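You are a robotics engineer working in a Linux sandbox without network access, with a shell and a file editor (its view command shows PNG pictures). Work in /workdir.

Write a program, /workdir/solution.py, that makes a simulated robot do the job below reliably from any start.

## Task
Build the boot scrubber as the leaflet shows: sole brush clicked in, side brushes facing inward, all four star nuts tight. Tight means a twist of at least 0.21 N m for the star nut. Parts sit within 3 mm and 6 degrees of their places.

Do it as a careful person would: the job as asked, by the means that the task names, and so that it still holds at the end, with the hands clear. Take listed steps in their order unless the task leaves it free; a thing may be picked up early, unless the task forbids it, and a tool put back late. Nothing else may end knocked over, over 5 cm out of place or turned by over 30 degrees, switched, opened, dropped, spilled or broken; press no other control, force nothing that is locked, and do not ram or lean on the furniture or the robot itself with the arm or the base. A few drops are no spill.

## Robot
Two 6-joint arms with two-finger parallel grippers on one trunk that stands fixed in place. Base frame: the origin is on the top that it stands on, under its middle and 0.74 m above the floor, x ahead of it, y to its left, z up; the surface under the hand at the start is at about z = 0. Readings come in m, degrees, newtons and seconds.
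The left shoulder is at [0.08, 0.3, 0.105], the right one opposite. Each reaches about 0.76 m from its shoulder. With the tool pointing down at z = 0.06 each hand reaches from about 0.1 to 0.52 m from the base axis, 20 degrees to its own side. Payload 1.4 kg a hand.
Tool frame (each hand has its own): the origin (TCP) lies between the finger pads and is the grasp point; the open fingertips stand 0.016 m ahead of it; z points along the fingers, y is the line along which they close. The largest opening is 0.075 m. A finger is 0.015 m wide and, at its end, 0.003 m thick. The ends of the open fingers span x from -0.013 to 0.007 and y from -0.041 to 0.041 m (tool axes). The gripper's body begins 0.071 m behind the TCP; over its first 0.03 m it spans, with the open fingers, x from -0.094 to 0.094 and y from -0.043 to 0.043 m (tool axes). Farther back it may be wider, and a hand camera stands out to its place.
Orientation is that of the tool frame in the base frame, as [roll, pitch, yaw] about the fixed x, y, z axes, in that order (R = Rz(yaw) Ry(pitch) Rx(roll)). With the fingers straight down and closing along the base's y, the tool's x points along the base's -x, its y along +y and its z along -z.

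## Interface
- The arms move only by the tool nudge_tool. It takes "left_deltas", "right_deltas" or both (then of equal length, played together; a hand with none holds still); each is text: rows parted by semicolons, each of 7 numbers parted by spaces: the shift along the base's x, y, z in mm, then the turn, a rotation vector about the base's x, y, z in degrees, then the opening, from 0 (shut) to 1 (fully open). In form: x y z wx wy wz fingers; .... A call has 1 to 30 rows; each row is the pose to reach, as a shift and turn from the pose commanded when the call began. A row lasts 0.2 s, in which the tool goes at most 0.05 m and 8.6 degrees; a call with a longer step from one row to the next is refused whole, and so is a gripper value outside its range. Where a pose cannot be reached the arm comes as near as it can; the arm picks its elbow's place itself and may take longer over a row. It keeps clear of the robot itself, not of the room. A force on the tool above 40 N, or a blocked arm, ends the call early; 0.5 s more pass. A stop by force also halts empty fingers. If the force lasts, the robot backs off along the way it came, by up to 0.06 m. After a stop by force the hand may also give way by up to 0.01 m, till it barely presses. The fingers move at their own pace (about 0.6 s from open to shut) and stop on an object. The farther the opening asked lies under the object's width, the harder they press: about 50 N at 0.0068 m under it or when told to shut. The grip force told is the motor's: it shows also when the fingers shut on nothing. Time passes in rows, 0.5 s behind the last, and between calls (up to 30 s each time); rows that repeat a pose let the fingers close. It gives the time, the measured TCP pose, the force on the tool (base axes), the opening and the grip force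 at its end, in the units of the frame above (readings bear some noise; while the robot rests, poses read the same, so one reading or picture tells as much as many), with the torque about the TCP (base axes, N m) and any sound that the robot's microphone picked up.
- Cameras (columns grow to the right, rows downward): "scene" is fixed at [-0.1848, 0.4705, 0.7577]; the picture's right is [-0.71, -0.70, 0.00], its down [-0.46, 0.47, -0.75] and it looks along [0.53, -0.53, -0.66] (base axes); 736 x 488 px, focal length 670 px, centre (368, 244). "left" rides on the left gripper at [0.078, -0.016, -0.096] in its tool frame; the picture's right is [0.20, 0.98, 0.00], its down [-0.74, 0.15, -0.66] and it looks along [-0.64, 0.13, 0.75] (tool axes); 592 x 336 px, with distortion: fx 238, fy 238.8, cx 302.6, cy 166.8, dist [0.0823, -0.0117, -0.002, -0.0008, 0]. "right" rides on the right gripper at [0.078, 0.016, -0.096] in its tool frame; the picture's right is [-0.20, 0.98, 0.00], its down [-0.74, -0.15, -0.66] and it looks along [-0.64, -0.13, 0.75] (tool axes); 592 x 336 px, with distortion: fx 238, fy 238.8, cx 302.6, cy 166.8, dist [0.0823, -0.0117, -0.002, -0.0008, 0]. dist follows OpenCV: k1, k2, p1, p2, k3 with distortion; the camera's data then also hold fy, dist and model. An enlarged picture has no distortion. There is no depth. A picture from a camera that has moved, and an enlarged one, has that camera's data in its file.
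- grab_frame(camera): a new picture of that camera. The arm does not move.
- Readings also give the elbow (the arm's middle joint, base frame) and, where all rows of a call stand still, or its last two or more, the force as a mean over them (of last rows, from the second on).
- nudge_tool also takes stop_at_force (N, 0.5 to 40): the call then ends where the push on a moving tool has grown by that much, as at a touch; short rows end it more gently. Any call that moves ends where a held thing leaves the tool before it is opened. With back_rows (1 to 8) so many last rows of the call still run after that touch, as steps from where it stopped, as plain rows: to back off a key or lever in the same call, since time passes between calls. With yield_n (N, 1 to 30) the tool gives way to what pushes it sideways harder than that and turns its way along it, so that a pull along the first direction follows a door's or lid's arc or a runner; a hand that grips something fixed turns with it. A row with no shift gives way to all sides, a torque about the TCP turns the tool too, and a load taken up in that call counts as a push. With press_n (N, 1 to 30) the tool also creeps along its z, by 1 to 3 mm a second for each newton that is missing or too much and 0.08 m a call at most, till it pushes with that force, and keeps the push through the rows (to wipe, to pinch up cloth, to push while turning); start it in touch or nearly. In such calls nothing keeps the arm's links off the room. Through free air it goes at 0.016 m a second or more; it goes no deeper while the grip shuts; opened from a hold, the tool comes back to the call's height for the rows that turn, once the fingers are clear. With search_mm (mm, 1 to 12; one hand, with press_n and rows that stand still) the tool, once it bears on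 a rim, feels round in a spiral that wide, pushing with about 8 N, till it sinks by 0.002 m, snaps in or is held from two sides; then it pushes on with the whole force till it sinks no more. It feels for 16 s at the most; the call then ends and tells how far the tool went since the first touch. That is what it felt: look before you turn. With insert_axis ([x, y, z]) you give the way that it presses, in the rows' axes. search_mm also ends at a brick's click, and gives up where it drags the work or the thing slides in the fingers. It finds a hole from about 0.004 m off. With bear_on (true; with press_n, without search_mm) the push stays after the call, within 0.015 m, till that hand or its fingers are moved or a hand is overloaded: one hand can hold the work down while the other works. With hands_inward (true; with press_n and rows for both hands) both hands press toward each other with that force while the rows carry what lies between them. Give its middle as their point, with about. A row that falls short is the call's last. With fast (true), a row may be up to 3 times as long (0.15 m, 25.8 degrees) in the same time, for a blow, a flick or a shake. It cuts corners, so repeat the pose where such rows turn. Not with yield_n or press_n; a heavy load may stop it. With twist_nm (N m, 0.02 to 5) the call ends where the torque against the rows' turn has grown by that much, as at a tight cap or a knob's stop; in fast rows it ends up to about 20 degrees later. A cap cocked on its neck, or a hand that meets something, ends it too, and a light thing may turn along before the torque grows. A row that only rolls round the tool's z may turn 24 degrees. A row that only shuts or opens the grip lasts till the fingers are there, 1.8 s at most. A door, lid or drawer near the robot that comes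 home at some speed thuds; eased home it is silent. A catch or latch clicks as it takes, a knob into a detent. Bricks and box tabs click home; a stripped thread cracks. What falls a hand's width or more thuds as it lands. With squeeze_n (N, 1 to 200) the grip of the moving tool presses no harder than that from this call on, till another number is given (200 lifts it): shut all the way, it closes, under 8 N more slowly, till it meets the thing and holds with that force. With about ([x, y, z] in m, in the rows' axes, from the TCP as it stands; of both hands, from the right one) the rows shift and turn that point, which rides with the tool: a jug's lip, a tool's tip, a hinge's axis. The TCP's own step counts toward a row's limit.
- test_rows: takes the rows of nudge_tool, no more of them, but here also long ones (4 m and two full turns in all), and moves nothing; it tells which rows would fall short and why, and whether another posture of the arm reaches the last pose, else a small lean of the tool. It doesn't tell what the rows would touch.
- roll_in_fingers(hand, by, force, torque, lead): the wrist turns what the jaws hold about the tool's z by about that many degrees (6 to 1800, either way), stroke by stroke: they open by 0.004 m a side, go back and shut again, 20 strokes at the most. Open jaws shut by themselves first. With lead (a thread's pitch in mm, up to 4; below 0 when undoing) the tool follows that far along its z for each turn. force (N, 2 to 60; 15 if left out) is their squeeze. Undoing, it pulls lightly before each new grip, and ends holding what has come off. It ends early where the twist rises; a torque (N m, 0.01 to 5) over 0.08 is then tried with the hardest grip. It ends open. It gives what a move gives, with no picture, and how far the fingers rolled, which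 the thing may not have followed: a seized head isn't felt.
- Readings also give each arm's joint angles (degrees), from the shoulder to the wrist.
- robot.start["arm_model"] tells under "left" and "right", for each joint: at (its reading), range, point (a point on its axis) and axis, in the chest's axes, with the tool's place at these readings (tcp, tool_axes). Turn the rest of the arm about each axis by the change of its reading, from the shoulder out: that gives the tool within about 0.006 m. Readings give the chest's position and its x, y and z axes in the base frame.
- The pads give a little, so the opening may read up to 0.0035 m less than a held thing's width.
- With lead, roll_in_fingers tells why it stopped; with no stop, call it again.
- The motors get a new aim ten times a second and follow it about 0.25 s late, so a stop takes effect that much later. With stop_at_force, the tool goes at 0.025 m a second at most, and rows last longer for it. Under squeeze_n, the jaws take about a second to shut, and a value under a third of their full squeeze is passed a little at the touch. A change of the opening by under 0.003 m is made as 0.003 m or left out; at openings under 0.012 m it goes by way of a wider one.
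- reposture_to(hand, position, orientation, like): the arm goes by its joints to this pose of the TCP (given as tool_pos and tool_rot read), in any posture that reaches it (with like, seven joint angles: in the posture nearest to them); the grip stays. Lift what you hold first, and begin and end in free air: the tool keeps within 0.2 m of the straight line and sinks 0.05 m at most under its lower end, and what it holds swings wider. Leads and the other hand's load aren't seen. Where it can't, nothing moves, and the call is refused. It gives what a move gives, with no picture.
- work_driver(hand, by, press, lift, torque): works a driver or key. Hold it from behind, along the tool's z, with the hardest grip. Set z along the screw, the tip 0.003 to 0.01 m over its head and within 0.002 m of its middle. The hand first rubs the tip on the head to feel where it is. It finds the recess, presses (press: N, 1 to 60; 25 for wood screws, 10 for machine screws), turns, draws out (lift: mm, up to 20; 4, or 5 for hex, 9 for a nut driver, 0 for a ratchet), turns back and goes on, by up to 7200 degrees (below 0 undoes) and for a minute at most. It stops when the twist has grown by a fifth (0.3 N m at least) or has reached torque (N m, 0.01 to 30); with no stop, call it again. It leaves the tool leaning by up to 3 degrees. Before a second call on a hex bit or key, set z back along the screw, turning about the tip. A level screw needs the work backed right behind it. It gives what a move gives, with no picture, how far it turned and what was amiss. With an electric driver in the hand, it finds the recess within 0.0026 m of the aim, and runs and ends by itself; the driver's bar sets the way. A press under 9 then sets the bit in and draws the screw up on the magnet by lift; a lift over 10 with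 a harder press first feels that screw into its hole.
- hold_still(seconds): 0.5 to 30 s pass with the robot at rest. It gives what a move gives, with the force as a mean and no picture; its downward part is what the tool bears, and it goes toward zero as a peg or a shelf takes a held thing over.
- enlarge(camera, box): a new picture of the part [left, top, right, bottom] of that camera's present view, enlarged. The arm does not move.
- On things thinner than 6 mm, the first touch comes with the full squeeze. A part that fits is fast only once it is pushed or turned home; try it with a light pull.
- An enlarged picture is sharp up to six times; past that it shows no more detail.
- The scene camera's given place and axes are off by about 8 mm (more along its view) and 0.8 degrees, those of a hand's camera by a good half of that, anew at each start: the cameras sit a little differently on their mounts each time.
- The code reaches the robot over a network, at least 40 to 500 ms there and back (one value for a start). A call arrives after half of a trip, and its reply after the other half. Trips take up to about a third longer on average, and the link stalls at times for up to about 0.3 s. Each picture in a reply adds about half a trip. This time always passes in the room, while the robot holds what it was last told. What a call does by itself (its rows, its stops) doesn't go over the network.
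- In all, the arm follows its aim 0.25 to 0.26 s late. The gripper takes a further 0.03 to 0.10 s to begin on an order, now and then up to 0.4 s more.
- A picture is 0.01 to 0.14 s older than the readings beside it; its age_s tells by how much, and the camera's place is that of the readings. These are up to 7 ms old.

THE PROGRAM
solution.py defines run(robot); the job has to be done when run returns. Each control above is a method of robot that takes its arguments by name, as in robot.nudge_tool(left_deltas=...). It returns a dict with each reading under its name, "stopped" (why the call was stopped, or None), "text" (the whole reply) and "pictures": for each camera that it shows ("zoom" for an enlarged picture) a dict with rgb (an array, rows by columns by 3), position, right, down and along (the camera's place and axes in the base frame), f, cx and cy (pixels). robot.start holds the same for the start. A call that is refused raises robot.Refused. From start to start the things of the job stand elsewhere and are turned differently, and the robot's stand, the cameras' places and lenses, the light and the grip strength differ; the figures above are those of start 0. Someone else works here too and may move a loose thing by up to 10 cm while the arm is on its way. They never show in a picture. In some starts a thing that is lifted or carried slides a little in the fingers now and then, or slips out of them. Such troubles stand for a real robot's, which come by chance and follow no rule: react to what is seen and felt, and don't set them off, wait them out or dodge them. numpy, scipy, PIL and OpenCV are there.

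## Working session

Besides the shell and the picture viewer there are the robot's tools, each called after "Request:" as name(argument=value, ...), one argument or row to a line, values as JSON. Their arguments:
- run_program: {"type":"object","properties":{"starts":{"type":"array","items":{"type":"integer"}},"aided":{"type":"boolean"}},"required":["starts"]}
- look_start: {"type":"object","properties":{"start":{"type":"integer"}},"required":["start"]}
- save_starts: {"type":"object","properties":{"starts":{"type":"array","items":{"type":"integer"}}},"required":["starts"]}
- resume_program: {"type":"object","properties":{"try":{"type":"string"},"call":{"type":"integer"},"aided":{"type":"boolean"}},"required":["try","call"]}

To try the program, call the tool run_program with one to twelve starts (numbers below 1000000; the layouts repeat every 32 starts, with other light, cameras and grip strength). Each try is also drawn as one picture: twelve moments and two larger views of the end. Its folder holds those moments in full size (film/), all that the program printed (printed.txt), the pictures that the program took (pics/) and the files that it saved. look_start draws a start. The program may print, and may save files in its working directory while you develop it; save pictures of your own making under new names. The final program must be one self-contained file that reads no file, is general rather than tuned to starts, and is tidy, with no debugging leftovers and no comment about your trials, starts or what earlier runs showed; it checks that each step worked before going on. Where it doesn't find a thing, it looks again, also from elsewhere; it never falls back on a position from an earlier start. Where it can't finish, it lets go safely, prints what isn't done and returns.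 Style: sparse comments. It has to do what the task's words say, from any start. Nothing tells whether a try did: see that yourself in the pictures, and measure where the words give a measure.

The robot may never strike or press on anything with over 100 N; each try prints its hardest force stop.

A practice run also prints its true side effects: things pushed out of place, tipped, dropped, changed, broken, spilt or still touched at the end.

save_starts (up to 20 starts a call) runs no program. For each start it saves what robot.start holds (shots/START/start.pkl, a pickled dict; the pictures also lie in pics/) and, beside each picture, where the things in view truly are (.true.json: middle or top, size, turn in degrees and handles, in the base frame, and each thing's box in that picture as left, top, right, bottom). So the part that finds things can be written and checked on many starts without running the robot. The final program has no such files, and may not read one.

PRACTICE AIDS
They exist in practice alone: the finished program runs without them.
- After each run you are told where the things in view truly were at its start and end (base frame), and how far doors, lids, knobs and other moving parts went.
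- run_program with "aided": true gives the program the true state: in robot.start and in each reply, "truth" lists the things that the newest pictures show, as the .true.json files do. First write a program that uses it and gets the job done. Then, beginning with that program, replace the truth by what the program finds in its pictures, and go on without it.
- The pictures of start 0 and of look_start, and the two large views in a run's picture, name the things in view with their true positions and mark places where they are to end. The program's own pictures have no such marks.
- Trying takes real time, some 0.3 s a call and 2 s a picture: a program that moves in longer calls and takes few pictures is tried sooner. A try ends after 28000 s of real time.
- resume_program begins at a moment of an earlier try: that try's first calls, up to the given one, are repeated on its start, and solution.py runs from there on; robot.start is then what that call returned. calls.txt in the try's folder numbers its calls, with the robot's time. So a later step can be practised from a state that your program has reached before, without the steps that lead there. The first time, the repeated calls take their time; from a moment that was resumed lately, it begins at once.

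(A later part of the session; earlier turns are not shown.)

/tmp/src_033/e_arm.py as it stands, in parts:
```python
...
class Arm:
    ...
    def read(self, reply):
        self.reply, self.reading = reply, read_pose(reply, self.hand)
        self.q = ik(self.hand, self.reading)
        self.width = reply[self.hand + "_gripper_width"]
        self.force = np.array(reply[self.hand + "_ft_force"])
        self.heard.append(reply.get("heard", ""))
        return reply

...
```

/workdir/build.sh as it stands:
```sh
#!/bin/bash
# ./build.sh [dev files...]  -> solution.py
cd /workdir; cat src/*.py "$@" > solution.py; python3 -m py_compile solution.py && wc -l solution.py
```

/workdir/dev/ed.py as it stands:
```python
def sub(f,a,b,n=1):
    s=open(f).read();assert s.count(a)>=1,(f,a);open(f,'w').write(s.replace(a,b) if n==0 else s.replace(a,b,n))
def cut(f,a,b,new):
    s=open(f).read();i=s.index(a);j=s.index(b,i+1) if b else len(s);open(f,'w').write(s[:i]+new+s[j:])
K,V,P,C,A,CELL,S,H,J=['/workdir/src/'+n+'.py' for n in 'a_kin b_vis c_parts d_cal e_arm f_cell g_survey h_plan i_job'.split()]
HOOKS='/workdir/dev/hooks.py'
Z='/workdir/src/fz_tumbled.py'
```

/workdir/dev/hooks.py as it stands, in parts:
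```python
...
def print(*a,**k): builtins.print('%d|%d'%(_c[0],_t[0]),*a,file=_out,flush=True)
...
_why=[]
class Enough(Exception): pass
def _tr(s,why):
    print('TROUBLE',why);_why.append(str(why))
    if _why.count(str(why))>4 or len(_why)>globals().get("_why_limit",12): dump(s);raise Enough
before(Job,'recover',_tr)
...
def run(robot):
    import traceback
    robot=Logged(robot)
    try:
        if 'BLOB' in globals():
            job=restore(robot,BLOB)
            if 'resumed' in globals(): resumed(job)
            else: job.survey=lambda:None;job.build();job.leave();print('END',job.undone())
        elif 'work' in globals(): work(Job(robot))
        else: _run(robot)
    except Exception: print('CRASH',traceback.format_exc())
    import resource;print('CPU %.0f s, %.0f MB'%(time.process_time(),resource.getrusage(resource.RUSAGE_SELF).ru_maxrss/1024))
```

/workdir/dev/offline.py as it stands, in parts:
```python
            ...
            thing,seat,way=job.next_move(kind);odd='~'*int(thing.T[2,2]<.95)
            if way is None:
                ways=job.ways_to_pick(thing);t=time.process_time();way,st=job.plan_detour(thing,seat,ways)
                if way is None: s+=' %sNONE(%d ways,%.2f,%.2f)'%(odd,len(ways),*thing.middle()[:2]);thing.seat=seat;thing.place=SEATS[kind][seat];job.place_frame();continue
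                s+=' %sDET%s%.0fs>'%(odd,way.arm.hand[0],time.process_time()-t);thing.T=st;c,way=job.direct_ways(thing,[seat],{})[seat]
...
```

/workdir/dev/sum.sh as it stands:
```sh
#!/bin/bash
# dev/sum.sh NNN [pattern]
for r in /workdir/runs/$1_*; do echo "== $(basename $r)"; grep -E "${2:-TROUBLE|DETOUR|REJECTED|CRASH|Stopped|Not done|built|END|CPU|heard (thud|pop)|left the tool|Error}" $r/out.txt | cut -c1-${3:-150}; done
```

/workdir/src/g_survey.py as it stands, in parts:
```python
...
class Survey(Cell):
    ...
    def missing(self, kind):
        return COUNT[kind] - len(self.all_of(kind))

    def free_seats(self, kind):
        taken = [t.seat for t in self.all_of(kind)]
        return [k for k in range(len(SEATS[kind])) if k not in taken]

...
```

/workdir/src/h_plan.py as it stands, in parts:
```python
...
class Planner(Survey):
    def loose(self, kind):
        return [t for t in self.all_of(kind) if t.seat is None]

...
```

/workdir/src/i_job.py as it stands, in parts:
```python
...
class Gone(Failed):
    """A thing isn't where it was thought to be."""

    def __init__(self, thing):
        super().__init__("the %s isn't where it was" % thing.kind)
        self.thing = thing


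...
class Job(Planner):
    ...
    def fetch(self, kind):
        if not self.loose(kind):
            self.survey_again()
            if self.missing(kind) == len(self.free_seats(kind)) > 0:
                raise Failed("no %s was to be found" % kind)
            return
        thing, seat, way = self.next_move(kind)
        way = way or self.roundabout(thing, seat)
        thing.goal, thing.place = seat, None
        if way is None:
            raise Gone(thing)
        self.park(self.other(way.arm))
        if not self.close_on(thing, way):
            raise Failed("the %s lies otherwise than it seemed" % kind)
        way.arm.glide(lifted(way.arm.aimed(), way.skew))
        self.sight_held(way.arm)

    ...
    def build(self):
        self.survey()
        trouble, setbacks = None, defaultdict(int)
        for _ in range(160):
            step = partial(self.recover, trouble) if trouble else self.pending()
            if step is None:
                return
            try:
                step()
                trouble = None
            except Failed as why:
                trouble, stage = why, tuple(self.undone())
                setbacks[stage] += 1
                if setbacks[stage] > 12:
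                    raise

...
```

```bash
cd /workdir && cat > /tmp/e.py <<'EOF'
exec(open('/workdir/dev/ed.py').read())
sub(J,'''    """A thing isn't where it was thought to be."""

    def __init__(self, thing):
        super().__init__("the %s isn't where it was" % thing.kind)
''','''    """A thing has to be looked for anew."""

    def __init__(self, thing, why="isn't where it was"):
        super().__init__("the %s %s" % (thing.kind, why))
''')
sub(J,'''        if way is None:
            raise Gone(thing)
''','''        if way is None:
            raise Gone(thing, "can't be gripped where it lies")
''')
sub(J,'''                trouble = None
            except Failed as why:''','''                trouble = None
            except Exception as why:''')
sub(J,'''        job.build()
    except Failed as why:''','''        job.build()
    except Exception as why:''')
sub(HOOKS,'class Enough(Exception): pass','class Enough(BaseException): pass')
sub(HOOKS,"    print('TROUBLE',why);_why.append(str(why))","    print('TROUBLE',why);_why.append(str(why))\n    if not isinstance(why,Failed): import traceback;print('CRASH (caught)',''.join(traceback.format_exception(why)))")
sub(HOOKS,"    except Exception: print('CRASH',traceback.format_exc())","    except (Exception,Enough): print('CRASH',traceback.format_exc())")
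sub(HOOKS,'''if _why.count(str(why))>4 or len(_why)>globals().get("_why_limit",12)''','''if _why.count(str(why))>5 or len(_why)>globals().get("_why_limit",15)''')
EOF
python3 /tmp/e.py; ./build.sh; python3 dev/unused.py; awk 'length>140{print FILENAME": "FNR": "length}' src/*.py; OMP_NUM_THREADS=1 python3 dev/offline.py 3 7 16 19; cat /tmp/offline_new.txt | tail -12
```

```text
2616 solution.py
156 7
src/f_cell.py: 180: 141
src/h_plan.py: 52: 156
src/h_plan.py: 225: 142
src/h_plan.py: 260: 149
src/i_job.py: 32: 142
src/i_job.py: 38: 143
src/i_job.py: 53: 142
3 19s  |so l2 |sc l3 |sl r2 l2 l2 r2 |si r2 DETl1s> l2 |nu l2 l3 r3 l4 | l187 r150 l225 r225
7 29s  |so l2 |sc l2 |sl r2 l2 l2 r2 |si r2 l2 |nu l2 r3 ~DETr5s> ~l3 r11(sk11) | r225 r195 l195 l225
16 23s  |so DETl2s> l2 |sc DETl1s> r1 |sl l2 r2 r2 r2 |si l2 r4 |nu r2 r2 r2 r3 | r202 r225 r165 l157
19 31s  |so l2 |sc l2 |sl r2 r2 r2 ~r6 |si l2 DETr1s> r2 |nu r2 r2 r3 r3 | l225 r225 l225 r225
20 13s  |so l2 |sc l1 |sl l2 r2 l2 l2 |si l2 r3 |nu r2 r2 r3 | l225 l165 r225 r157
21 19s  |so l2 |sc l2 |sl r2 r2 l2 r2 |si l2 r4 |nu r2 l2 r2 r3 | l225 l187 l150 l225
22 20s  |so l2 |sc l9(sk18) |sl l2 l2 r2 l2 |si l2 l2 |nu l2 r2 r3 l3 | l195 l150 l225 l165
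23 12s  |so l2 |sc l2 |sl l2 l2 l2 |si l2 |nu r2 r2 r3 r7 | l225 l157 l195 l225
24 13s  |so l2 |sc l2 |sl l2 l2 r2 l2 |si l2 DETr1s> l2 |nu r2 r2 r3 r3 | l225 l150 r225 r165
25 13s  |so l5 |sc l1 |sl r2 r2 l2 l2 |si l2 r4 |nu r2 r2 l3 r3 | l225 l150 l225 r225
26 16s  |so l2 |sc l2 |sl r2 l2 l2 r3 |si l2 l2 |nu l2 r2 l3 r3 | l225 l157 l150 l225
27 25s  |so l2 |sc l5(sk7) |sl r2 r2 l2 r3 |si DETl1s> r2 DETr1s> r2 |nu r2 r2 r2 l3 | r180 r225 l225 r165
28 28s  |so l2 |sc l2 |sl l2 r2 l2 r2 |si l2 l2 |nu r2 l2 r3 r7(sk8) | l225 l225 l135 l165
29 19s  |so l2 |sc l7(sk13) |sl l2 l2 r2 l3 |si l2 l2 |nu l2 l2 l3 l3 | l225 l180 l225 l187
30 31s  |so r2 |sc l2 |sl l2 l2 r2 ~DETr14s> ~l4 |si r2 l2 |nu r2 r2 l2 r3 | l180 l150 r225 r187
31 18s  |so l2 |sc l2 |sl l2 r2 l2 ~l10 |si l2 r3 |nu r2 r3 r3 r5 | l225 l157 r225 r187
```

```bash
cd /workdir && cat > /tmp/e.py <<'EOF'
exec(open('/workdir/dev/ed.py').read())
sub(J,'''            if self.missing(kind) == len(self.free_seats(kind)) > 0:''','''            if self.free_seats(kind) and not self.loose(kind):''')
EOF
python3 /tmp/e.py; ./build.sh dev/hooks.py; rm -rf /tmp/src_034; cp -r src /tmp/src_034
```

```text
2736 solution.py
```

Request:
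run_program(
  starts=[192,193,194,195,197,198,199,200,201,202,203,204],
)

```text
start 192: the program ran to its end; ended at 1976 s after 769 calls; force stops 0; side effects: none; picture: runs/034_start192/film.png
truly, at the start (base frame, m): scrubber frame middle [0.278, -0.063, 0.058], turned 108.0 degrees; side brush middle [0.288, 0.276, 0.022], turned -77.0 degrees; side brush middle [0.229, -0.37, 0.022], turned -177.0 degrees; scraper bar middle [0.45, 0.281, 0.031], turned -78.0 degrees; spacer sleeve middle [0.528, 0.278, 0.019], turned 0.0 degrees; spacer sleeve middle [0.452, 0.12, 0.019], turned -143.0 degrees; spacer sleeve middle [0.306, -0.331, 0.019], turned -34.0 degrees; spacer sleeve middle [0.603, -0.33, 0.019], turned 88.0 degrees; sole brush middle [0.263, 0.161, 0.023], turned -82.0 degrees; star nut middle [0.544, -0.175, 0.009], turned 171.0 degrees; star nut middle [0.634, -0.378, 0.009], turned 60.0 degrees; star nut middle [0.322, -0.262, 0.009], turned 54.0 degrees; star nut middle [0.472, -0.411, 0.012], turned 101.0 degrees; slotted stand middle [0.45, 0.281, 0.013], turned -78.0 degrees; long peg board middle [0.5, -0.19, 0.01], turned -90.0 degrees; leaflet middle [0.684, -0.067, 0.133], turned -91.0 degrees
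truly, at the end (base frame, m): scrubber frame middle [0.278, -0.063, 0.058], turned 108.0 degrees; side brush middle [0.239, 0.011, 0.076], turned -72.0 degrees; side brush middle [0.291, -0.146, 0.076], turned 108.0 degrees; scraper bar middle [0.368, -0.035, 0.039], turned -72.0 degrees; spacer sleeve middle [0.235, -0.178, 0.035], turned -75.0 degrees; spacer sleeve middle [0.294, 0.043, 0.035], turned 143.0 degrees; spacer sleeve middle [0.353, -0.139, 0.035], turned 75.0 degrees; sole brush middle [0.264, -0.068, 0.039], turned -72.0 degrees; star nut middle [0.353, -0.14, 0.107], turned 176.0 degrees; star nut middle [0.176, 0.004, 0.107], turned 67.0 degrees; star nut middle [0.235, -0.178, 0.107], turned 91.0 degrees; star nut middle [0.293, 0.043, 0.107], turned -144.0 degrees

start 193: the program ran to its end; ended at 2254 s after 1013 calls; force stops 0; side effects: bs knob0 is still touched; picture: runs/034_start193/film.png
truly, at the start (base frame, m): scrubber frame middle [0.306, -0.008, 0.058], turned -179.0 degrees; side brush middle [0.32, 0.395, 0.022], turned 160.0 degrees; side brush middle [0.23, -0.283, 0.022], turned 62.0 degrees; scraper bar middle [0.495, 0.293, 0.031], turned -84.0 degrees; spacer sleeve middle [0.332, -0.168, 0.019], turned 93.0 degrees; spacer sleeve middle [0.509, -0.26, 0.028], turned -171.0 degrees; spacer sleeve middle [0.432, 0.167, 0.019], turned -88.0 degrees; spacer sleeve middle [0.13, -0.078, 0.019], turned -117.0 degrees; sole brush middle [0.226, 0.192, 0.023], turned -87.0 degrees; star nut middle [0.479, 0.149, 0.009], turned -30.0 degrees; star nut middle [0.414, -0.356, 0.009], turned -177.0 degrees; star nut middle [0.614, -0.264, 0.009], turned 161.0 degrees; star nut middle [0.554, -0.208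, 0.009], turned -2.0 degrees; slotted stand middle [0.495, 0.293, 0.013], turned -84.0 degrees; long peg board middle [0.5, -0.14, 0.01], turned -90.0 degrees; leaflet middle [0.684, 0.0, 0.133], turned -90.0 degrees
truly, at the end (base frame, m): scrubber frame middle [0.306, -0.008, 0.058], turned -179.0 degrees; side brush middle [0.223, -0.023, 0.076], turned 1.0 degrees; side brush middle [0.388, -0.02, 0.076], turned -179.0 degrees; scraper bar middle [0.305, 0.074, 0.039], turned 1.0 degrees; spacer sleeve middle [0.208, 0.038, 0.035], turned 174.0 degrees; spacer sleeve middle [0.401, 0.029, 0.035], turned -166.0 degrees; sole brush middle [0.306, -0.022, 0.039], turned -179.0 degrees; star nut middle [0.21, 0.044, 0.125], turned -90.0 degrees; star nut middle [0.211, -0.086, 0.107], turned -143.0 degrees; star nut middle [0.614, -0.264, 0.009], turned 161.0 degrees; star nut middle [0.209, 0.038, 0.107], turned 11.0 degrees; long peg board middle [0.5, -0.14, 0.01], turned -90.0 degrees; slotted stand middle [0.496, 0.293, 0.013], turned -83.0 degrees

start 194: the program ran to its end; ended at 1808 s after 767 calls; force stops 0; side effects: none; picture: runs/034_start194/film.png
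truly, at the start (base frame, m): scrubber frame middle [0.218, 0.091, 0.058], turned 4.0 degrees; side brush middle [0.273, 0.45, 0.022], turned 124.0 degrees; side brush middle [0.198, -0.17, 0.022], turned -168.0 degrees; scraper bar middle [0.466, 0.326, 0.031], turned -92.0 degrees; spacer sleeve middle [0.357, -0.097, 0.019], turned -156.0 degrees; spacer sleeve middle [0.427, 0.177, 0.019], turned -84.0 degrees; spacer sleeve middle [0.38, -0.014, 0.019], turned -60.0 degrees; sole brush middle [0.252, 0.313, 0.023], turned -79.0 degrees; star nut middle [0.463, -0.295, 0.009], turned 3.0 degrees; star nut middle [0.558, 0.023, 0.009], turned 36.0 degrees; star nut middle [0.408, -0.259, 0.009], turned 2.0 degrees; slotted stand middle [0.466, 0.326, 0.013], turned -92.0 degrees; long peg board middle [0.5, -0.04, 0.01], turned -90.0 degrees; leaflet middle [0.701, 0.198, 0.133], turned -90.0 degrees
truly, at the end (base frame, m): scrubber frame middle [0.218, 0.091, 0.058], turned 4.0 degrees; side brush middle [0.134, 0.1, 0.076], turned 4.0 degrees; side brush middle [0.299, 0.113, 0.076], turned -176.0 degrees; scraper bar middle [0.224, -0.002, 0.039], turned -176.0 degrees; spacer sleeve middle [0.316, 0.051, 0.035], turned -134.0 degrees; spacer sleeve middle [0.307, 0.175, 0.035], turned -100.0 degrees; spacer sleeve middle [0.116, 0.161, 0.035], turned 4.0 degrees; spacer sleeve middle [0.125, 0.036, 0.035], turned -24.0 degrees; sole brush middle [0.217, 0.106, 0.039], turned -176.0 degrees; star nut middle [0.308, 0.175, 0.107], turned -36.0 degrees; star nut middle [0.317, 0.051, 0.107], turned 34.0 degrees; star nut middle [0.116, 0.16, 0.107], turned 86.0 degrees; star nut middle [0.126, 0.037, 0.107], turned 39.0 degrees

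start 195: the program ran to its end; ended at 1750 s after 726 calls; force stops 0; side effects: none; picture: runs/034_start195/film.png
truly, at the start (base frame, m): scrubber frame middle [0.243, 0.03, 0.058], turned -169.0 degrees; side brush middle [0.215, 0.371, 0.022], turned 137.0 degrees; side brush middle [0.332, -0.29, 0.022], turned -34.0 degrees; scraper bar middle [0.476, 0.201, 0.031], turned -103.0 degrees; spacer sleeve middle [0.447, -0.039, 0.019], turned 97.0 degrees; spacer sleeve middle [0.435, -0.097, 0.019], turned -145.0 degrees; spacer sleeve middle [0.375, -0.159, 0.019], turned 113.0 degrees; spacer sleeve middle [0.426, -0.168, 0.019], turned 121.0 degrees; sole brush middle [0.374, 0.337, 0.023], turned -4.0 degrees; star nut middle [0.552, 0.09, 0.009], turned -41.0 degrees; star nut middle [0.597, -0.151, 0.009], turned -101.0 degrees; star nut middle [0.426, 0.04, 0.009], turned 36.0 degrees; star nut middle [0.094, -0.173, 0.009], turned 29.0 degrees; slotted stand middle [0.476, 0.201, 0.013], turned -103.0 degrees; long peg board middle [0.5, -0.14, 0.01], turned -90.0 degrees; leaflet middle [0.697, 0.102, 0.133], turned -89.0 degrees
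truly, at the end (base frame, m): scrubber frame middle [0.243, 0.03, 0.058], turned -169.0 degrees; side brush middle [0.327, 0.031, 0.076], turned -169.0 degrees; side brush middle [0.164, -0.001, 0.076], turned 11.0 degrees; scraper bar middle [0.224, 0.121, 0.039], turned 11.0 degrees; sole brush middle [0.246, 0.016, 0.039], turned -169.0 degrees; star nut middle [0.163, -0.064, 0.107], turned -134.0 degrees; star nut middle [0.139, 0.058, 0.107], turned -84.0 degrees; star nut middle [0.328, 0.095, 0.107], turned 46.0 degrees; star nut middle [0.352, -0.026, 0.107], turned 40.0 degrees

start 197: the program ran to its end; ended at 1915 s after 800 calls; force stops 0; side effects: none; picture: runs/034_start197/film.png
truly, at the start (base frame, m): scrubber frame middle [0.248, 0.101, 0.058], turned -92.0 degrees; side brush middle [0.215, 0.557, 0.022], turned -35.0 degrees; side brush middle [0.315, -0.102, 0.022], turned 86.0 degrees; scraper bar middle [0.461, 0.394, 0.031], turned -93.0 degrees; spacer sleeve middle [0.446, -0.001, 0.028], turned 68.0 degrees; spacer sleeve middle [0.393, 0.284, 0.019], turned -145.0 degrees; spacer sleeve middle [0.056, 0.06, 0.019], turned -167.0 degrees; spacer sleeve middle [0.382, -0.172, 0.019], turned -101.0 degrees; sole brush middle [0.245, 0.324, 0.023], turned 95.0 degrees; star nut middle [0.519, -0.302, 0.009], turned 40.0 degrees; star nut middle [0.59, -0.205, 0.009], turned -98.0 degrees; star nut middle [0.333, -0.231, 0.009], turned -74.0 degrees; star nut middle [0.413, -0.314, 0.009], turned 96.0 degrees; slotted stand middle [0.461, 0.394, 0.013], turned -93.0 degrees; leaflet middle [0.626, 0.115, 0.133], turned -91.0 degrees; long peg board middle [0.449, -0.037, 0.01], turned -90.0 degrees
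truly, at the end (base frame, m): scrubber frame middle [0.248, 0.101, 0.058], turned -92.0 degrees; side brush middle [0.265, 0.183, 0.076], turned -92.0 degrees; side brush middle [0.259, 0.018, 0.076], turned 88.0 degrees; scraper bar middle [0.154, 0.105, 0.039], turned 88.0 degrees; sole brush middle [0.263, 0.101, 0.039], turned 88.0 degrees; star nut middle [0.321, 0.002, 0.107], turned 45.0 degrees; star nut middle [0.204, 0.199, 0.107], turned -55.0 degrees; star nut middle [0.328, 0.194, 0.107], turned -55.0 degrees; star nut middle [0.197, 0.007, 0.107], turned 122.0 degrees; slotted stand middle [0.459, 0.394, 0.013], turned -93.0 degrees

start 198: the program ran to its end; ended at 1849 s after 758 calls; force stops 0; side effects: none; picture: runs/034_start198/film.png
truly, at the start (base frame, m): scrubber frame middle [0.291, -0.001, 0.058], turned 102.0 degrees; side brush middle [0.31, 0.402, 0.022], turned -1.0 degrees; side brush middle [0.206, -0.289, 0.022], turned -170.0 degrees; scraper bar middle [0.465, 0.306, 0.031], turned -89.0 degrees; spacer sleeve middle [0.411, 0.202, 0.019], turned 29.0 degrees; spacer sleeve middle [0.533, 0.149, 0.019], turned -133.0 degrees; spacer sleeve middle [0.469, 0.143, 0.019], turned 101.0 degrees; spacer sleeve middle [0.595, -0.256, 0.019], turned -100.0 degrees; sole brush middle [0.26, 0.257, 0.023], turned -97.0 degrees; star nut middle [0.396, -0.423, 0.009], turned -79.0 degrees; star nut middle [0.549, -0.07, 0.009], turned -13.0 degrees; star nut middle [0.579, -0.363, 0.009], turned -35.0 degrees; star nut middle [0.423, -0.202, 0.009], turned 148.0 degrees; slotted stand middle [0.465, 0.306, 0.013], turned -89.0 degrees; long peg board middle [0.5, -0.14, 0.01], turned -90.0 degrees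; leaflet middle [0.69, 0.015, 0.133], turned -93.0 degrees
truly, at the end (base frame, m): scrubber frame middle [0.291, -0.001, 0.058], turned 102.0 degrees; side brush middle [0.259, 0.077, 0.076], turned -78.0 degrees; side brush middle [0.294, -0.085, 0.076], turned 102.0 degrees; scraper bar middle [0.382, 0.019, 0.039], turned -78.0 degrees; sole brush middle [0.277, -0.004, 0.039], turned -78.0 degrees; star nut middle [0.318, 0.103, 0.107], turned 7.0 degrees; star nut middle [0.196, 0.077, 0.107], turned 59.0 degrees; star nut middle [0.357, -0.085, 0.107], turned 137.0 degrees

start 199: the program ran to its end; ended at 2177 s after 879 calls; force stops 0; side effects: none; picture: runs/034_start199/film.png
truly, at the start (base frame, m): scrubber frame middle [0.227, -0.038, 0.058], turned 82.0 degrees; side brush middle [0.225, 0.384, 0.022], turned -154.0 degrees; side brush middle [0.378, -0.375, 0.022], turned 19.0 degrees; scraper bar middle [0.428, 0.325, 0.031], turned -92.0 degrees; spacer sleeve middle [0.407, -0.088, 0.019], turned -20.0 degrees; spacer sleeve middle [0.418, 0.076, 0.019], turned 75.0 degrees; spacer sleeve middle [0.556, -0.185, 0.019], turned -107.0 degrees; spacer sleeve middle [0.392, 0.192, 0.019], turned 104.0 degrees; sole brush middle [0.222, 0.204, 0.023], turned -84.0 degrees; star nut middle [0.538, 0.116, 0.009], turned -48.0 degrees; star nut middle [0.455, -0.127, 0.014], turned -87.0 degrees; star nut middle [0.669, -0.252, 0.009], turned -15.0 degrees; star nut middle [0.523, -0.282, 0.018], turned 25.0 degrees; slotted stand middle [0.428, 0.325, 0.013], turned -92.0 degrees; long peg board middle [0.5, -0.14, 0.01], turned -90.0 degrees; leaflet middle [0.684, 0.0, 0.133], turned -90.0 degrees
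truly, at the end (base frame, m): scrubber frame middle [0.227, -0.038, 0.058], turned 82.0 degrees; side brush middle [0.225, 0.046, 0.076], turned -98.0 degrees; side brush middle [0.201, -0.118, 0.076], turned 82.0 degrees; scraper bar middle [0.32, -0.051, 0.039], turned -98.0 degrees; sole brush middle [0.213, -0.036, 0.039], turned -98.0 degrees; star nut middle [0.287, 0.051, 0.107], turned -91.0 degrees; star nut middle [0.262, -0.139, 0.107], turned 115.0 degrees; star nut middle [0.139, -0.123, 0.107], turned -88.0 degrees; star nut middle [0.164, 0.068, 0.107], turned 64.0 degrees

start 200: the program ran to its end; ended at 1970 s after 870 calls; force stops 0; side effects: none; picture: runs/034_start200/film.png
truly, at the start (base frame, m): scrubber frame middle [0.297, -0.065, 0.058], turned 13.0 degrees; side brush middle [0.154, 0.179, 0.022], turned 113.0 degrees; side brush middle [0.251, -0.361, 0.022], turned 96.0 degrees; scraper bar middle [0.467, 0.192, 0.031], turned -95.0 degrees; spacer sleeve middle [0.503, 0.05, 0.019], turned 28.0 degrees; spacer sleeve middle [0.562, -0.348, 0.019], turned -122.0 degrees; spacer sleeve middle [0.372, -0.324, 0.019], turned 141.0 degrees; spacer sleeve middle [0.39, -0.256, 0.019], turned -54.0 degrees; sole brush middle [0.3, 0.354, 0.023], turned 45.0 degrees; star nut middle [0.685, -0.387, 0.009], turned 76.0 degrees; star nut middle [0.552, -0.005, 0.009], turned -47.0 degrees; star nut middle [0.387, -0.402, 0.009], turned -18.0 degrees; star nut middle [0.388, -0.473, 0.009], turned -87.0 degrees; long peg board middle [0.5, -0.24, 0.01], turned -90.0 degrees; slotted stand middle [0.467, 0.192, 0.013], turned -95.0 degrees; leaflet middle [0.693, -0.112, 0.133], turned -90.0 degrees
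truly, at the end (base frame, m): scrubber frame middle [0.297, -0.065, 0.058], turned 13.0 degrees; side brush middle [0.213, -0.069, 0.076], turned 13.0 degrees; side brush middle [0.375, -0.032, 0.076], turned -167.0 degrees; scraper bar middle [0.317, -0.156, 0.039], turned 13.0 degrees; sole brush middle [0.294, -0.051, 0.039], turned 13.0 degrees; star nut middle [0.374, 0.031, 0.107], turned 106.0 degrees; star nut middle [0.401, -0.09, 0.107], turned -109.0 degrees; star nut middle [0.214, -0.133, 0.107], turned -3.0 degrees; star nut middle [0.187, -0.012, 0.107], turned -35.0 degrees

start 201: the program ran to its end; ended at 1898 s after 803 calls; force stops 0; side effects: none; picture: runs/034_start201/film.png
truly, at the start (base frame, m): scrubber frame middle [0.283, 0.119, 0.058], turned -86.0 degrees; side brush middle [0.193, 0.507, 0.022], turned 19.0 degrees; side brush middle [0.405, -0.12, 0.022], turned -174.0 degrees; scraper bar middle [0.478, 0.43, 0.031], turned -82.0 degrees; spacer sleeve middle [0.551, 0.413, 0.019], turned 6.0 degrees; spacer sleeve middle [0.336, -0.045, 0.019], turned -57.0 degrees; spacer sleeve middle [0.453, 0.26, 0.019], turned 152.0 degrees; spacer sleeve middle [0.338, -0.094, 0.019], turned -36.0 degrees; sole brush middle [0.257, 0.337, 0.023], turned 94.0 degrees; star nut middle [0.517, 0.062, 0.018], turned 13.0 degrees; star nut middle [0.189, -0.051, 0.009], turned 0.0 degrees; star nut middle [0.218, -0.161, 0.009], turned -41.0 degrees; star nut middle [0.391, -0.266, 0.009], turned -133.0 degrees; slotted stand middle [0.478, 0.43, 0.013], turned -82.0 degrees; long peg board middle [0.498, 0.01, 0.01], turned -89.0 degrees; leaflet middle [0.685, 0.127, 0.133], turned -91.0 degrees
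truly, at the end (base frame, m): scrubber frame middle [0.283, 0.119, 0.058], turned -86.0 degrees; side brush middle [0.291, 0.202, 0.076], turned -86.0 degrees; side brush middle [0.304, 0.037, 0.076], turned 94.0 degrees; scraper bar middle [0.19, 0.112, 0.039], turned 94.0 degrees; spacer sleeve middle [0.352, 0.22, 0.035], turned 19.0 degrees; spacer sleeve middle [0.229, 0.211, 0.035], turned -14.0 degrees; spacer sleeve middle [0.367, 0.028, 0.035], turned 70.0 degrees; sole brush middle [0.298, 0.12, 0.039], turned 94.0 degrees; star nut middle [0.367, 0.029, 0.107], turned 27.0 degrees; star nut middle [0.229, 0.211, 0.107], turned -4.0 degrees; star nut middle [0.353, 0.22, 0.107], turned 5.0 degrees; slotted stand middle [0.48, 0.43, 0.013], turned -82.0 degrees

start 202: the program ran to its end; ended at 1853 s after 750 calls; force stops 0; side effects: none; picture: runs/034_start202/film.png
truly, at the start (base frame, m): scrubber frame middle [0.322, 0.05, 0.058], turned -90.0 degrees; side brush middle [0.211, 0.436, 0.022], turned -173.0 degrees; side brush middle [0.289, -0.2, 0.022], turned -90.0 degrees; scraper bar middle [0.479, 0.365, 0.031], turned -77.0 degrees; spacer sleeve middle [0.154, -0.025, 0.019], turned -145.0 degrees; spacer sleeve middle [0.478, 0.231, 0.019], turned 173.0 degrees; spacer sleeve middle [0.467, 0.145, 0.019], turned 57.0 degrees; sole brush middle [0.274, 0.248, 0.023], turned -94.0 degrees; star nut middle [0.399, 0.247, 0.009], turned -158.0 degrees; star nut middle [0.563, -0.314, 0.009], turned 163.0 degrees; star nut middle [0.504, -0.191, 0.018], turned -90.0 degrees; star nut middle [0.44, -0.349, 0.009], turned 56.0 degrees; slotted stand middle [0.479, 0.365, 0.013], turned -77.0 degrees; long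 peg board middle [0.5, -0.09, 0.01], turned -90.0 degrees; leaflet middle [0.686, 0.101, 0.133], turned -89.0 degrees
truly, at the end (base frame, m): scrubber frame middle [0.323, 0.05, 0.058], turned -90.0 degrees; side brush middle [0.338, -0.033, 0.076], turned 90.0 degrees; side brush middle [0.338, 0.133, 0.076], turned -90.0 degrees; scraper bar middle [0.229, 0.051, 0.039], turned -90.0 degrees; spacer sleeve middle [0.274, 0.146, 0.035], turned 37.0 degrees; sole brush middle [0.337, 0.05, 0.039], turned -90.0 degrees; star nut middle [0.399, 0.146, 0.107], turned 151.0 degrees; star nut middle [0.399, -0.046, 0.107], turned 175.0 degrees; star nut middle [0.275, 0.146, 0.107], turned -108.0 degrees

start 203: the program ran to its end; ended at 1069 s after 506 calls; force stops 0; side effects: bs spacer1 is still touched; picture: runs/034_start203/film.png
truly, at the start (base frame, m): scrubber frame middle [0.249, -0.128, 0.058], turned 180.0 degrees; side brush middle [0.304, 0.368, 0.022], turned 19.0 degrees; side brush middle [0.383, -0.358, 0.022], turned 10.0 degrees; scraper bar middle [0.455, 0.213, 0.031], turned -105.0 degrees; spacer sleeve middle [0.517, 0.102, 0.019], turned 120.0 degrees; spacer sleeve middle [0.49, -0.228, 0.028], turned -106.0 degrees; spacer sleeve middle [0.405, -0.011, 0.019], turned -161.0 degrees; spacer sleeve middle [0.524, -0.305, 0.028], turned -174.0 degrees; sole brush middle [0.248, 0.096, 0.023], turned -153.0 degrees; star nut middle [0.458, -0.459, 0.009], turned 105.0 degrees; star nut middle [0.417, -0.132, 0.009], turned -171.0 degrees; star nut middle [0.237, -0.313, 0.009], turned -47.0 degrees; star nut middle [0.478, -0.409, 0.013], turned 5.0 degrees; slotted stand middle [0.455, 0.213, 0.013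], turned -105.0 degrees; long peg board middle [0.5, -0.19, 0.01], turned -90.0 degrees; leaflet middle [0.688, 0.045, 0.133], turned -91.0 degrees
truly, at the end (base frame, m): scrubber frame middle [0.249, -0.128, 0.058], turned 180.0 degrees; side brush middle [0.304, 0.368, 0.022], turned 19.0 degrees; side brush middle [0.383, -0.358, 0.022], turned 10.0 degrees; scraper bar middle [0.249, -0.034, 0.039], turned 180.0 degrees; spacer sleeve middle [0.345, -0.081, 0.035], turned 65.0 degrees; spacer sleeve middle [0.155, -0.201, 0.134], turned 5.0 degrees; spacer sleeve middle [0.153, -0.08, 0.035], turned 138.0 degrees; spacer sleeve middle [0.354, -0.192, 0.035], turned -48.0 degrees; sole brush middle [0.249, -0.143, 0.039], turned 180.0 degrees; star nut middle [0.458, -0.459, 0.009], turned 105.0 degrees; star nut middle [0.417, -0.132, 0.009], turned -171.0 degrees; star nut middle [0.237, -0.313, 0.009], turned -47.0 degrees; star nut middle [0.478, -0.409, 0.013], turned 5.0 degrees; long peg board middle [0.5, -0.19, 0.01], turned -90.0 degrees

start 204: the program ran to its end; ended at 2288 s after 988 calls; force stops 0; side effects: none; picture: runs/034_start204/film.png
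truly, at the start (base frame, m): scrubber frame middle [0.275, -0.104, 0.058], turned 95.0 degrees; side brush middle [0.271, 0.267, 0.022], turned -86.0 degrees; side brush middle [0.177, -0.351, 0.022], turned -159.0 degrees; scraper bar middle [0.421, 0.148, 0.031], turned -69.0 degrees; spacer sleeve middle [0.267, -0.297, 0.019], turned 4.0 degrees; spacer sleeve middle [0.522, 0.034, 0.019], turned 26.0 degrees; spacer sleeve middle [0.46, -0.084, 0.028], turned -35.0 degrees; spacer sleeve middle [0.542, -0.188, 0.019], turned 172.0 degrees; sole brush middle [0.156, 0.112, 0.023], turned -78.0 degrees; star nut middle [0.677, -0.462, 0.009], turned -175.0 degrees; star nut middle [0.412, -0.335, 0.009], turned 104.0 degrees; star nut middle [0.585, -0.418, 0.009], turned 103.0 degrees; star nut middle [0.329, -0.444, 0.009], turned 124.0 degrees; slotted stand middle [0.421, 0.148, 0.013], turned -69.0 degrees; long peg board middle [0.476, -0.224, 0.01], turned -90.0 degrees
truly, at the end (base frame, m): scrubber frame middle [0.275, -0.104, 0.058], turned 95.0 degrees; side brush middle [0.253, -0.023, 0.076], turned -85.0 degrees; side brush middle [0.268, -0.188, 0.076], turned 95.0 degrees; scraper bar middle [0.368, -0.095, 0.039], turned -85.0 degrees; spacer sleeve middle [0.19, -0.016, 0.035], turned 9.0 degrees; spacer sleeve middle [0.314, -0.005, 0.035], turned -39.0 degrees; sole brush middle [0.261, -0.106, 0.039], turned -85.0 degrees; star nut middle [0.314, -0.004, 0.107], turned -129.0 degrees; star nut middle [0.208, -0.207, 0.107], turned 132.0 degrees; star nut middle [0.19, -0.016, 0.107], turned 121.0 degrees; star nut middle [0.331, -0.195, 0.107], turned 122.0 degrees
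```

```bash
cd /workdir; dev/sum.sh 034 'TROUBLE|CRASH|Stopped|Not done|built|SEATED' 170
```

```text
== 034_start192
330|787 TROUBLE the nut isn't where it was
361|843 SEATED []
769|1975 The boot scrubber is built.
== 034_start193
130|293 TROUBLE the sole brush doesn't click in
220|485 TROUBLE the scraper bar doesn't go in
410|901 TROUBLE the side brush doesn't go in
438|958 TROUBLE the side brush doesn't go in
454|986 TROUBLE the side brush doesn't go in
497|1074 TROUBLE the side brush isn't where it was
527|1128 SEATED []
712|1569 TROUBLE the nut isn't where it was
741|1624 SEATED []
847|1898 TROUBLE the nut isn't where it was
880|1965 SEATED []
927|2068 TROUBLE the nut doesn't go in
943|2104 TROUBLE the nut doesn't go in
968|2155 TROUBLE the nut doesn't go in
982|2187 TROUBLE the nut doesn't go in
995|2216 TROUBLE the nut doesn't go in
1013|2253 TROUBLE the nut doesn't go in
1013|2253 CRASH Traceback (most recent call last):
== 034_start194
767|1808 The boot scrubber is built.
== 034_start195
726|1750 The boot scrubber is built.
== 034_start197
276|591 TROUBLE left hand out of reach, approached as far as the arm can
800|1914 The boot scrubber is built.
== 034_start198
150|349 TROUBLE the scraper bar doesn't go in
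523|1232 TROUBLE the nut isn't where it was
554|1282 SEATED []
758|1849 The boot scrubber is built.
== 034_start199
137|331 TROUBLE stopped in row 9 (left hand): the held thing left the tool; the commanded pose is now the measured one
170|388 SEATED []
666|1657 TROUBLE the nut lies otherwise than it seemed
669|1660 TROUBLE the nut can't be gripped where it lies
699|1715 SEATED []
708|1732 TROUBLE the nut can't be gripped where it lies
737|1794 SEATED []
773|1883 TROUBLE the nut doesn't go in
787|1917 TROUBLE the nut doesn't go in
879|2176 The boot scrubber is built.
== 034_start200
93|198 TROUBLE stopped in row 5 (left hand): the held thing left the tool; the commanded pose is now the measured one
107|220 TROUBLE the sole brush isn't where it was
136|266 SEATED []
870|1969 The boot scrubber is built.
== 034_start201
307|685 TROUBLE stopped in row 10 (right hand): the held thing left the tool; the commanded pose is now the measured one
340|740 SEATED [('sleeve', 0)]
803|1897 The boot scrubber is built.
== 034_start202
750|1852 The boot scrubber is built.
== 034_start203
148|333 TROUBLE the sole brush isn't where it was
180|386 SEATED []
327|687 TROUBLE the sleeve isn't where it was
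359|741 SEATED []
397|838 TROUBLE the sleeve doesn't go in
410|864 TROUBLE the sleeve doesn't go in
428|899 TROUBLE the sleeve doesn't go in
442|928 TROUBLE the sleeve doesn't go in
491|1034 TROUBLE the sleeve doesn't go in
506|1068 TROUBLE the sleeve doesn't go in
506|1068 CRASH Traceback (most recent call last):
== 034_start204
107|242 TROUBLE the sole brush isn't where it was
140|305 SEATED []
454|960 TROUBLE stopped in row 6 (right hand): the held thing left the tool; the commanded pose is now the measured one
484|1011 SEATED []
644|1419 TROUBLE the nut isn't where it was
674|1474 SEATED []
988|2288 The boot scrubber is built.
```

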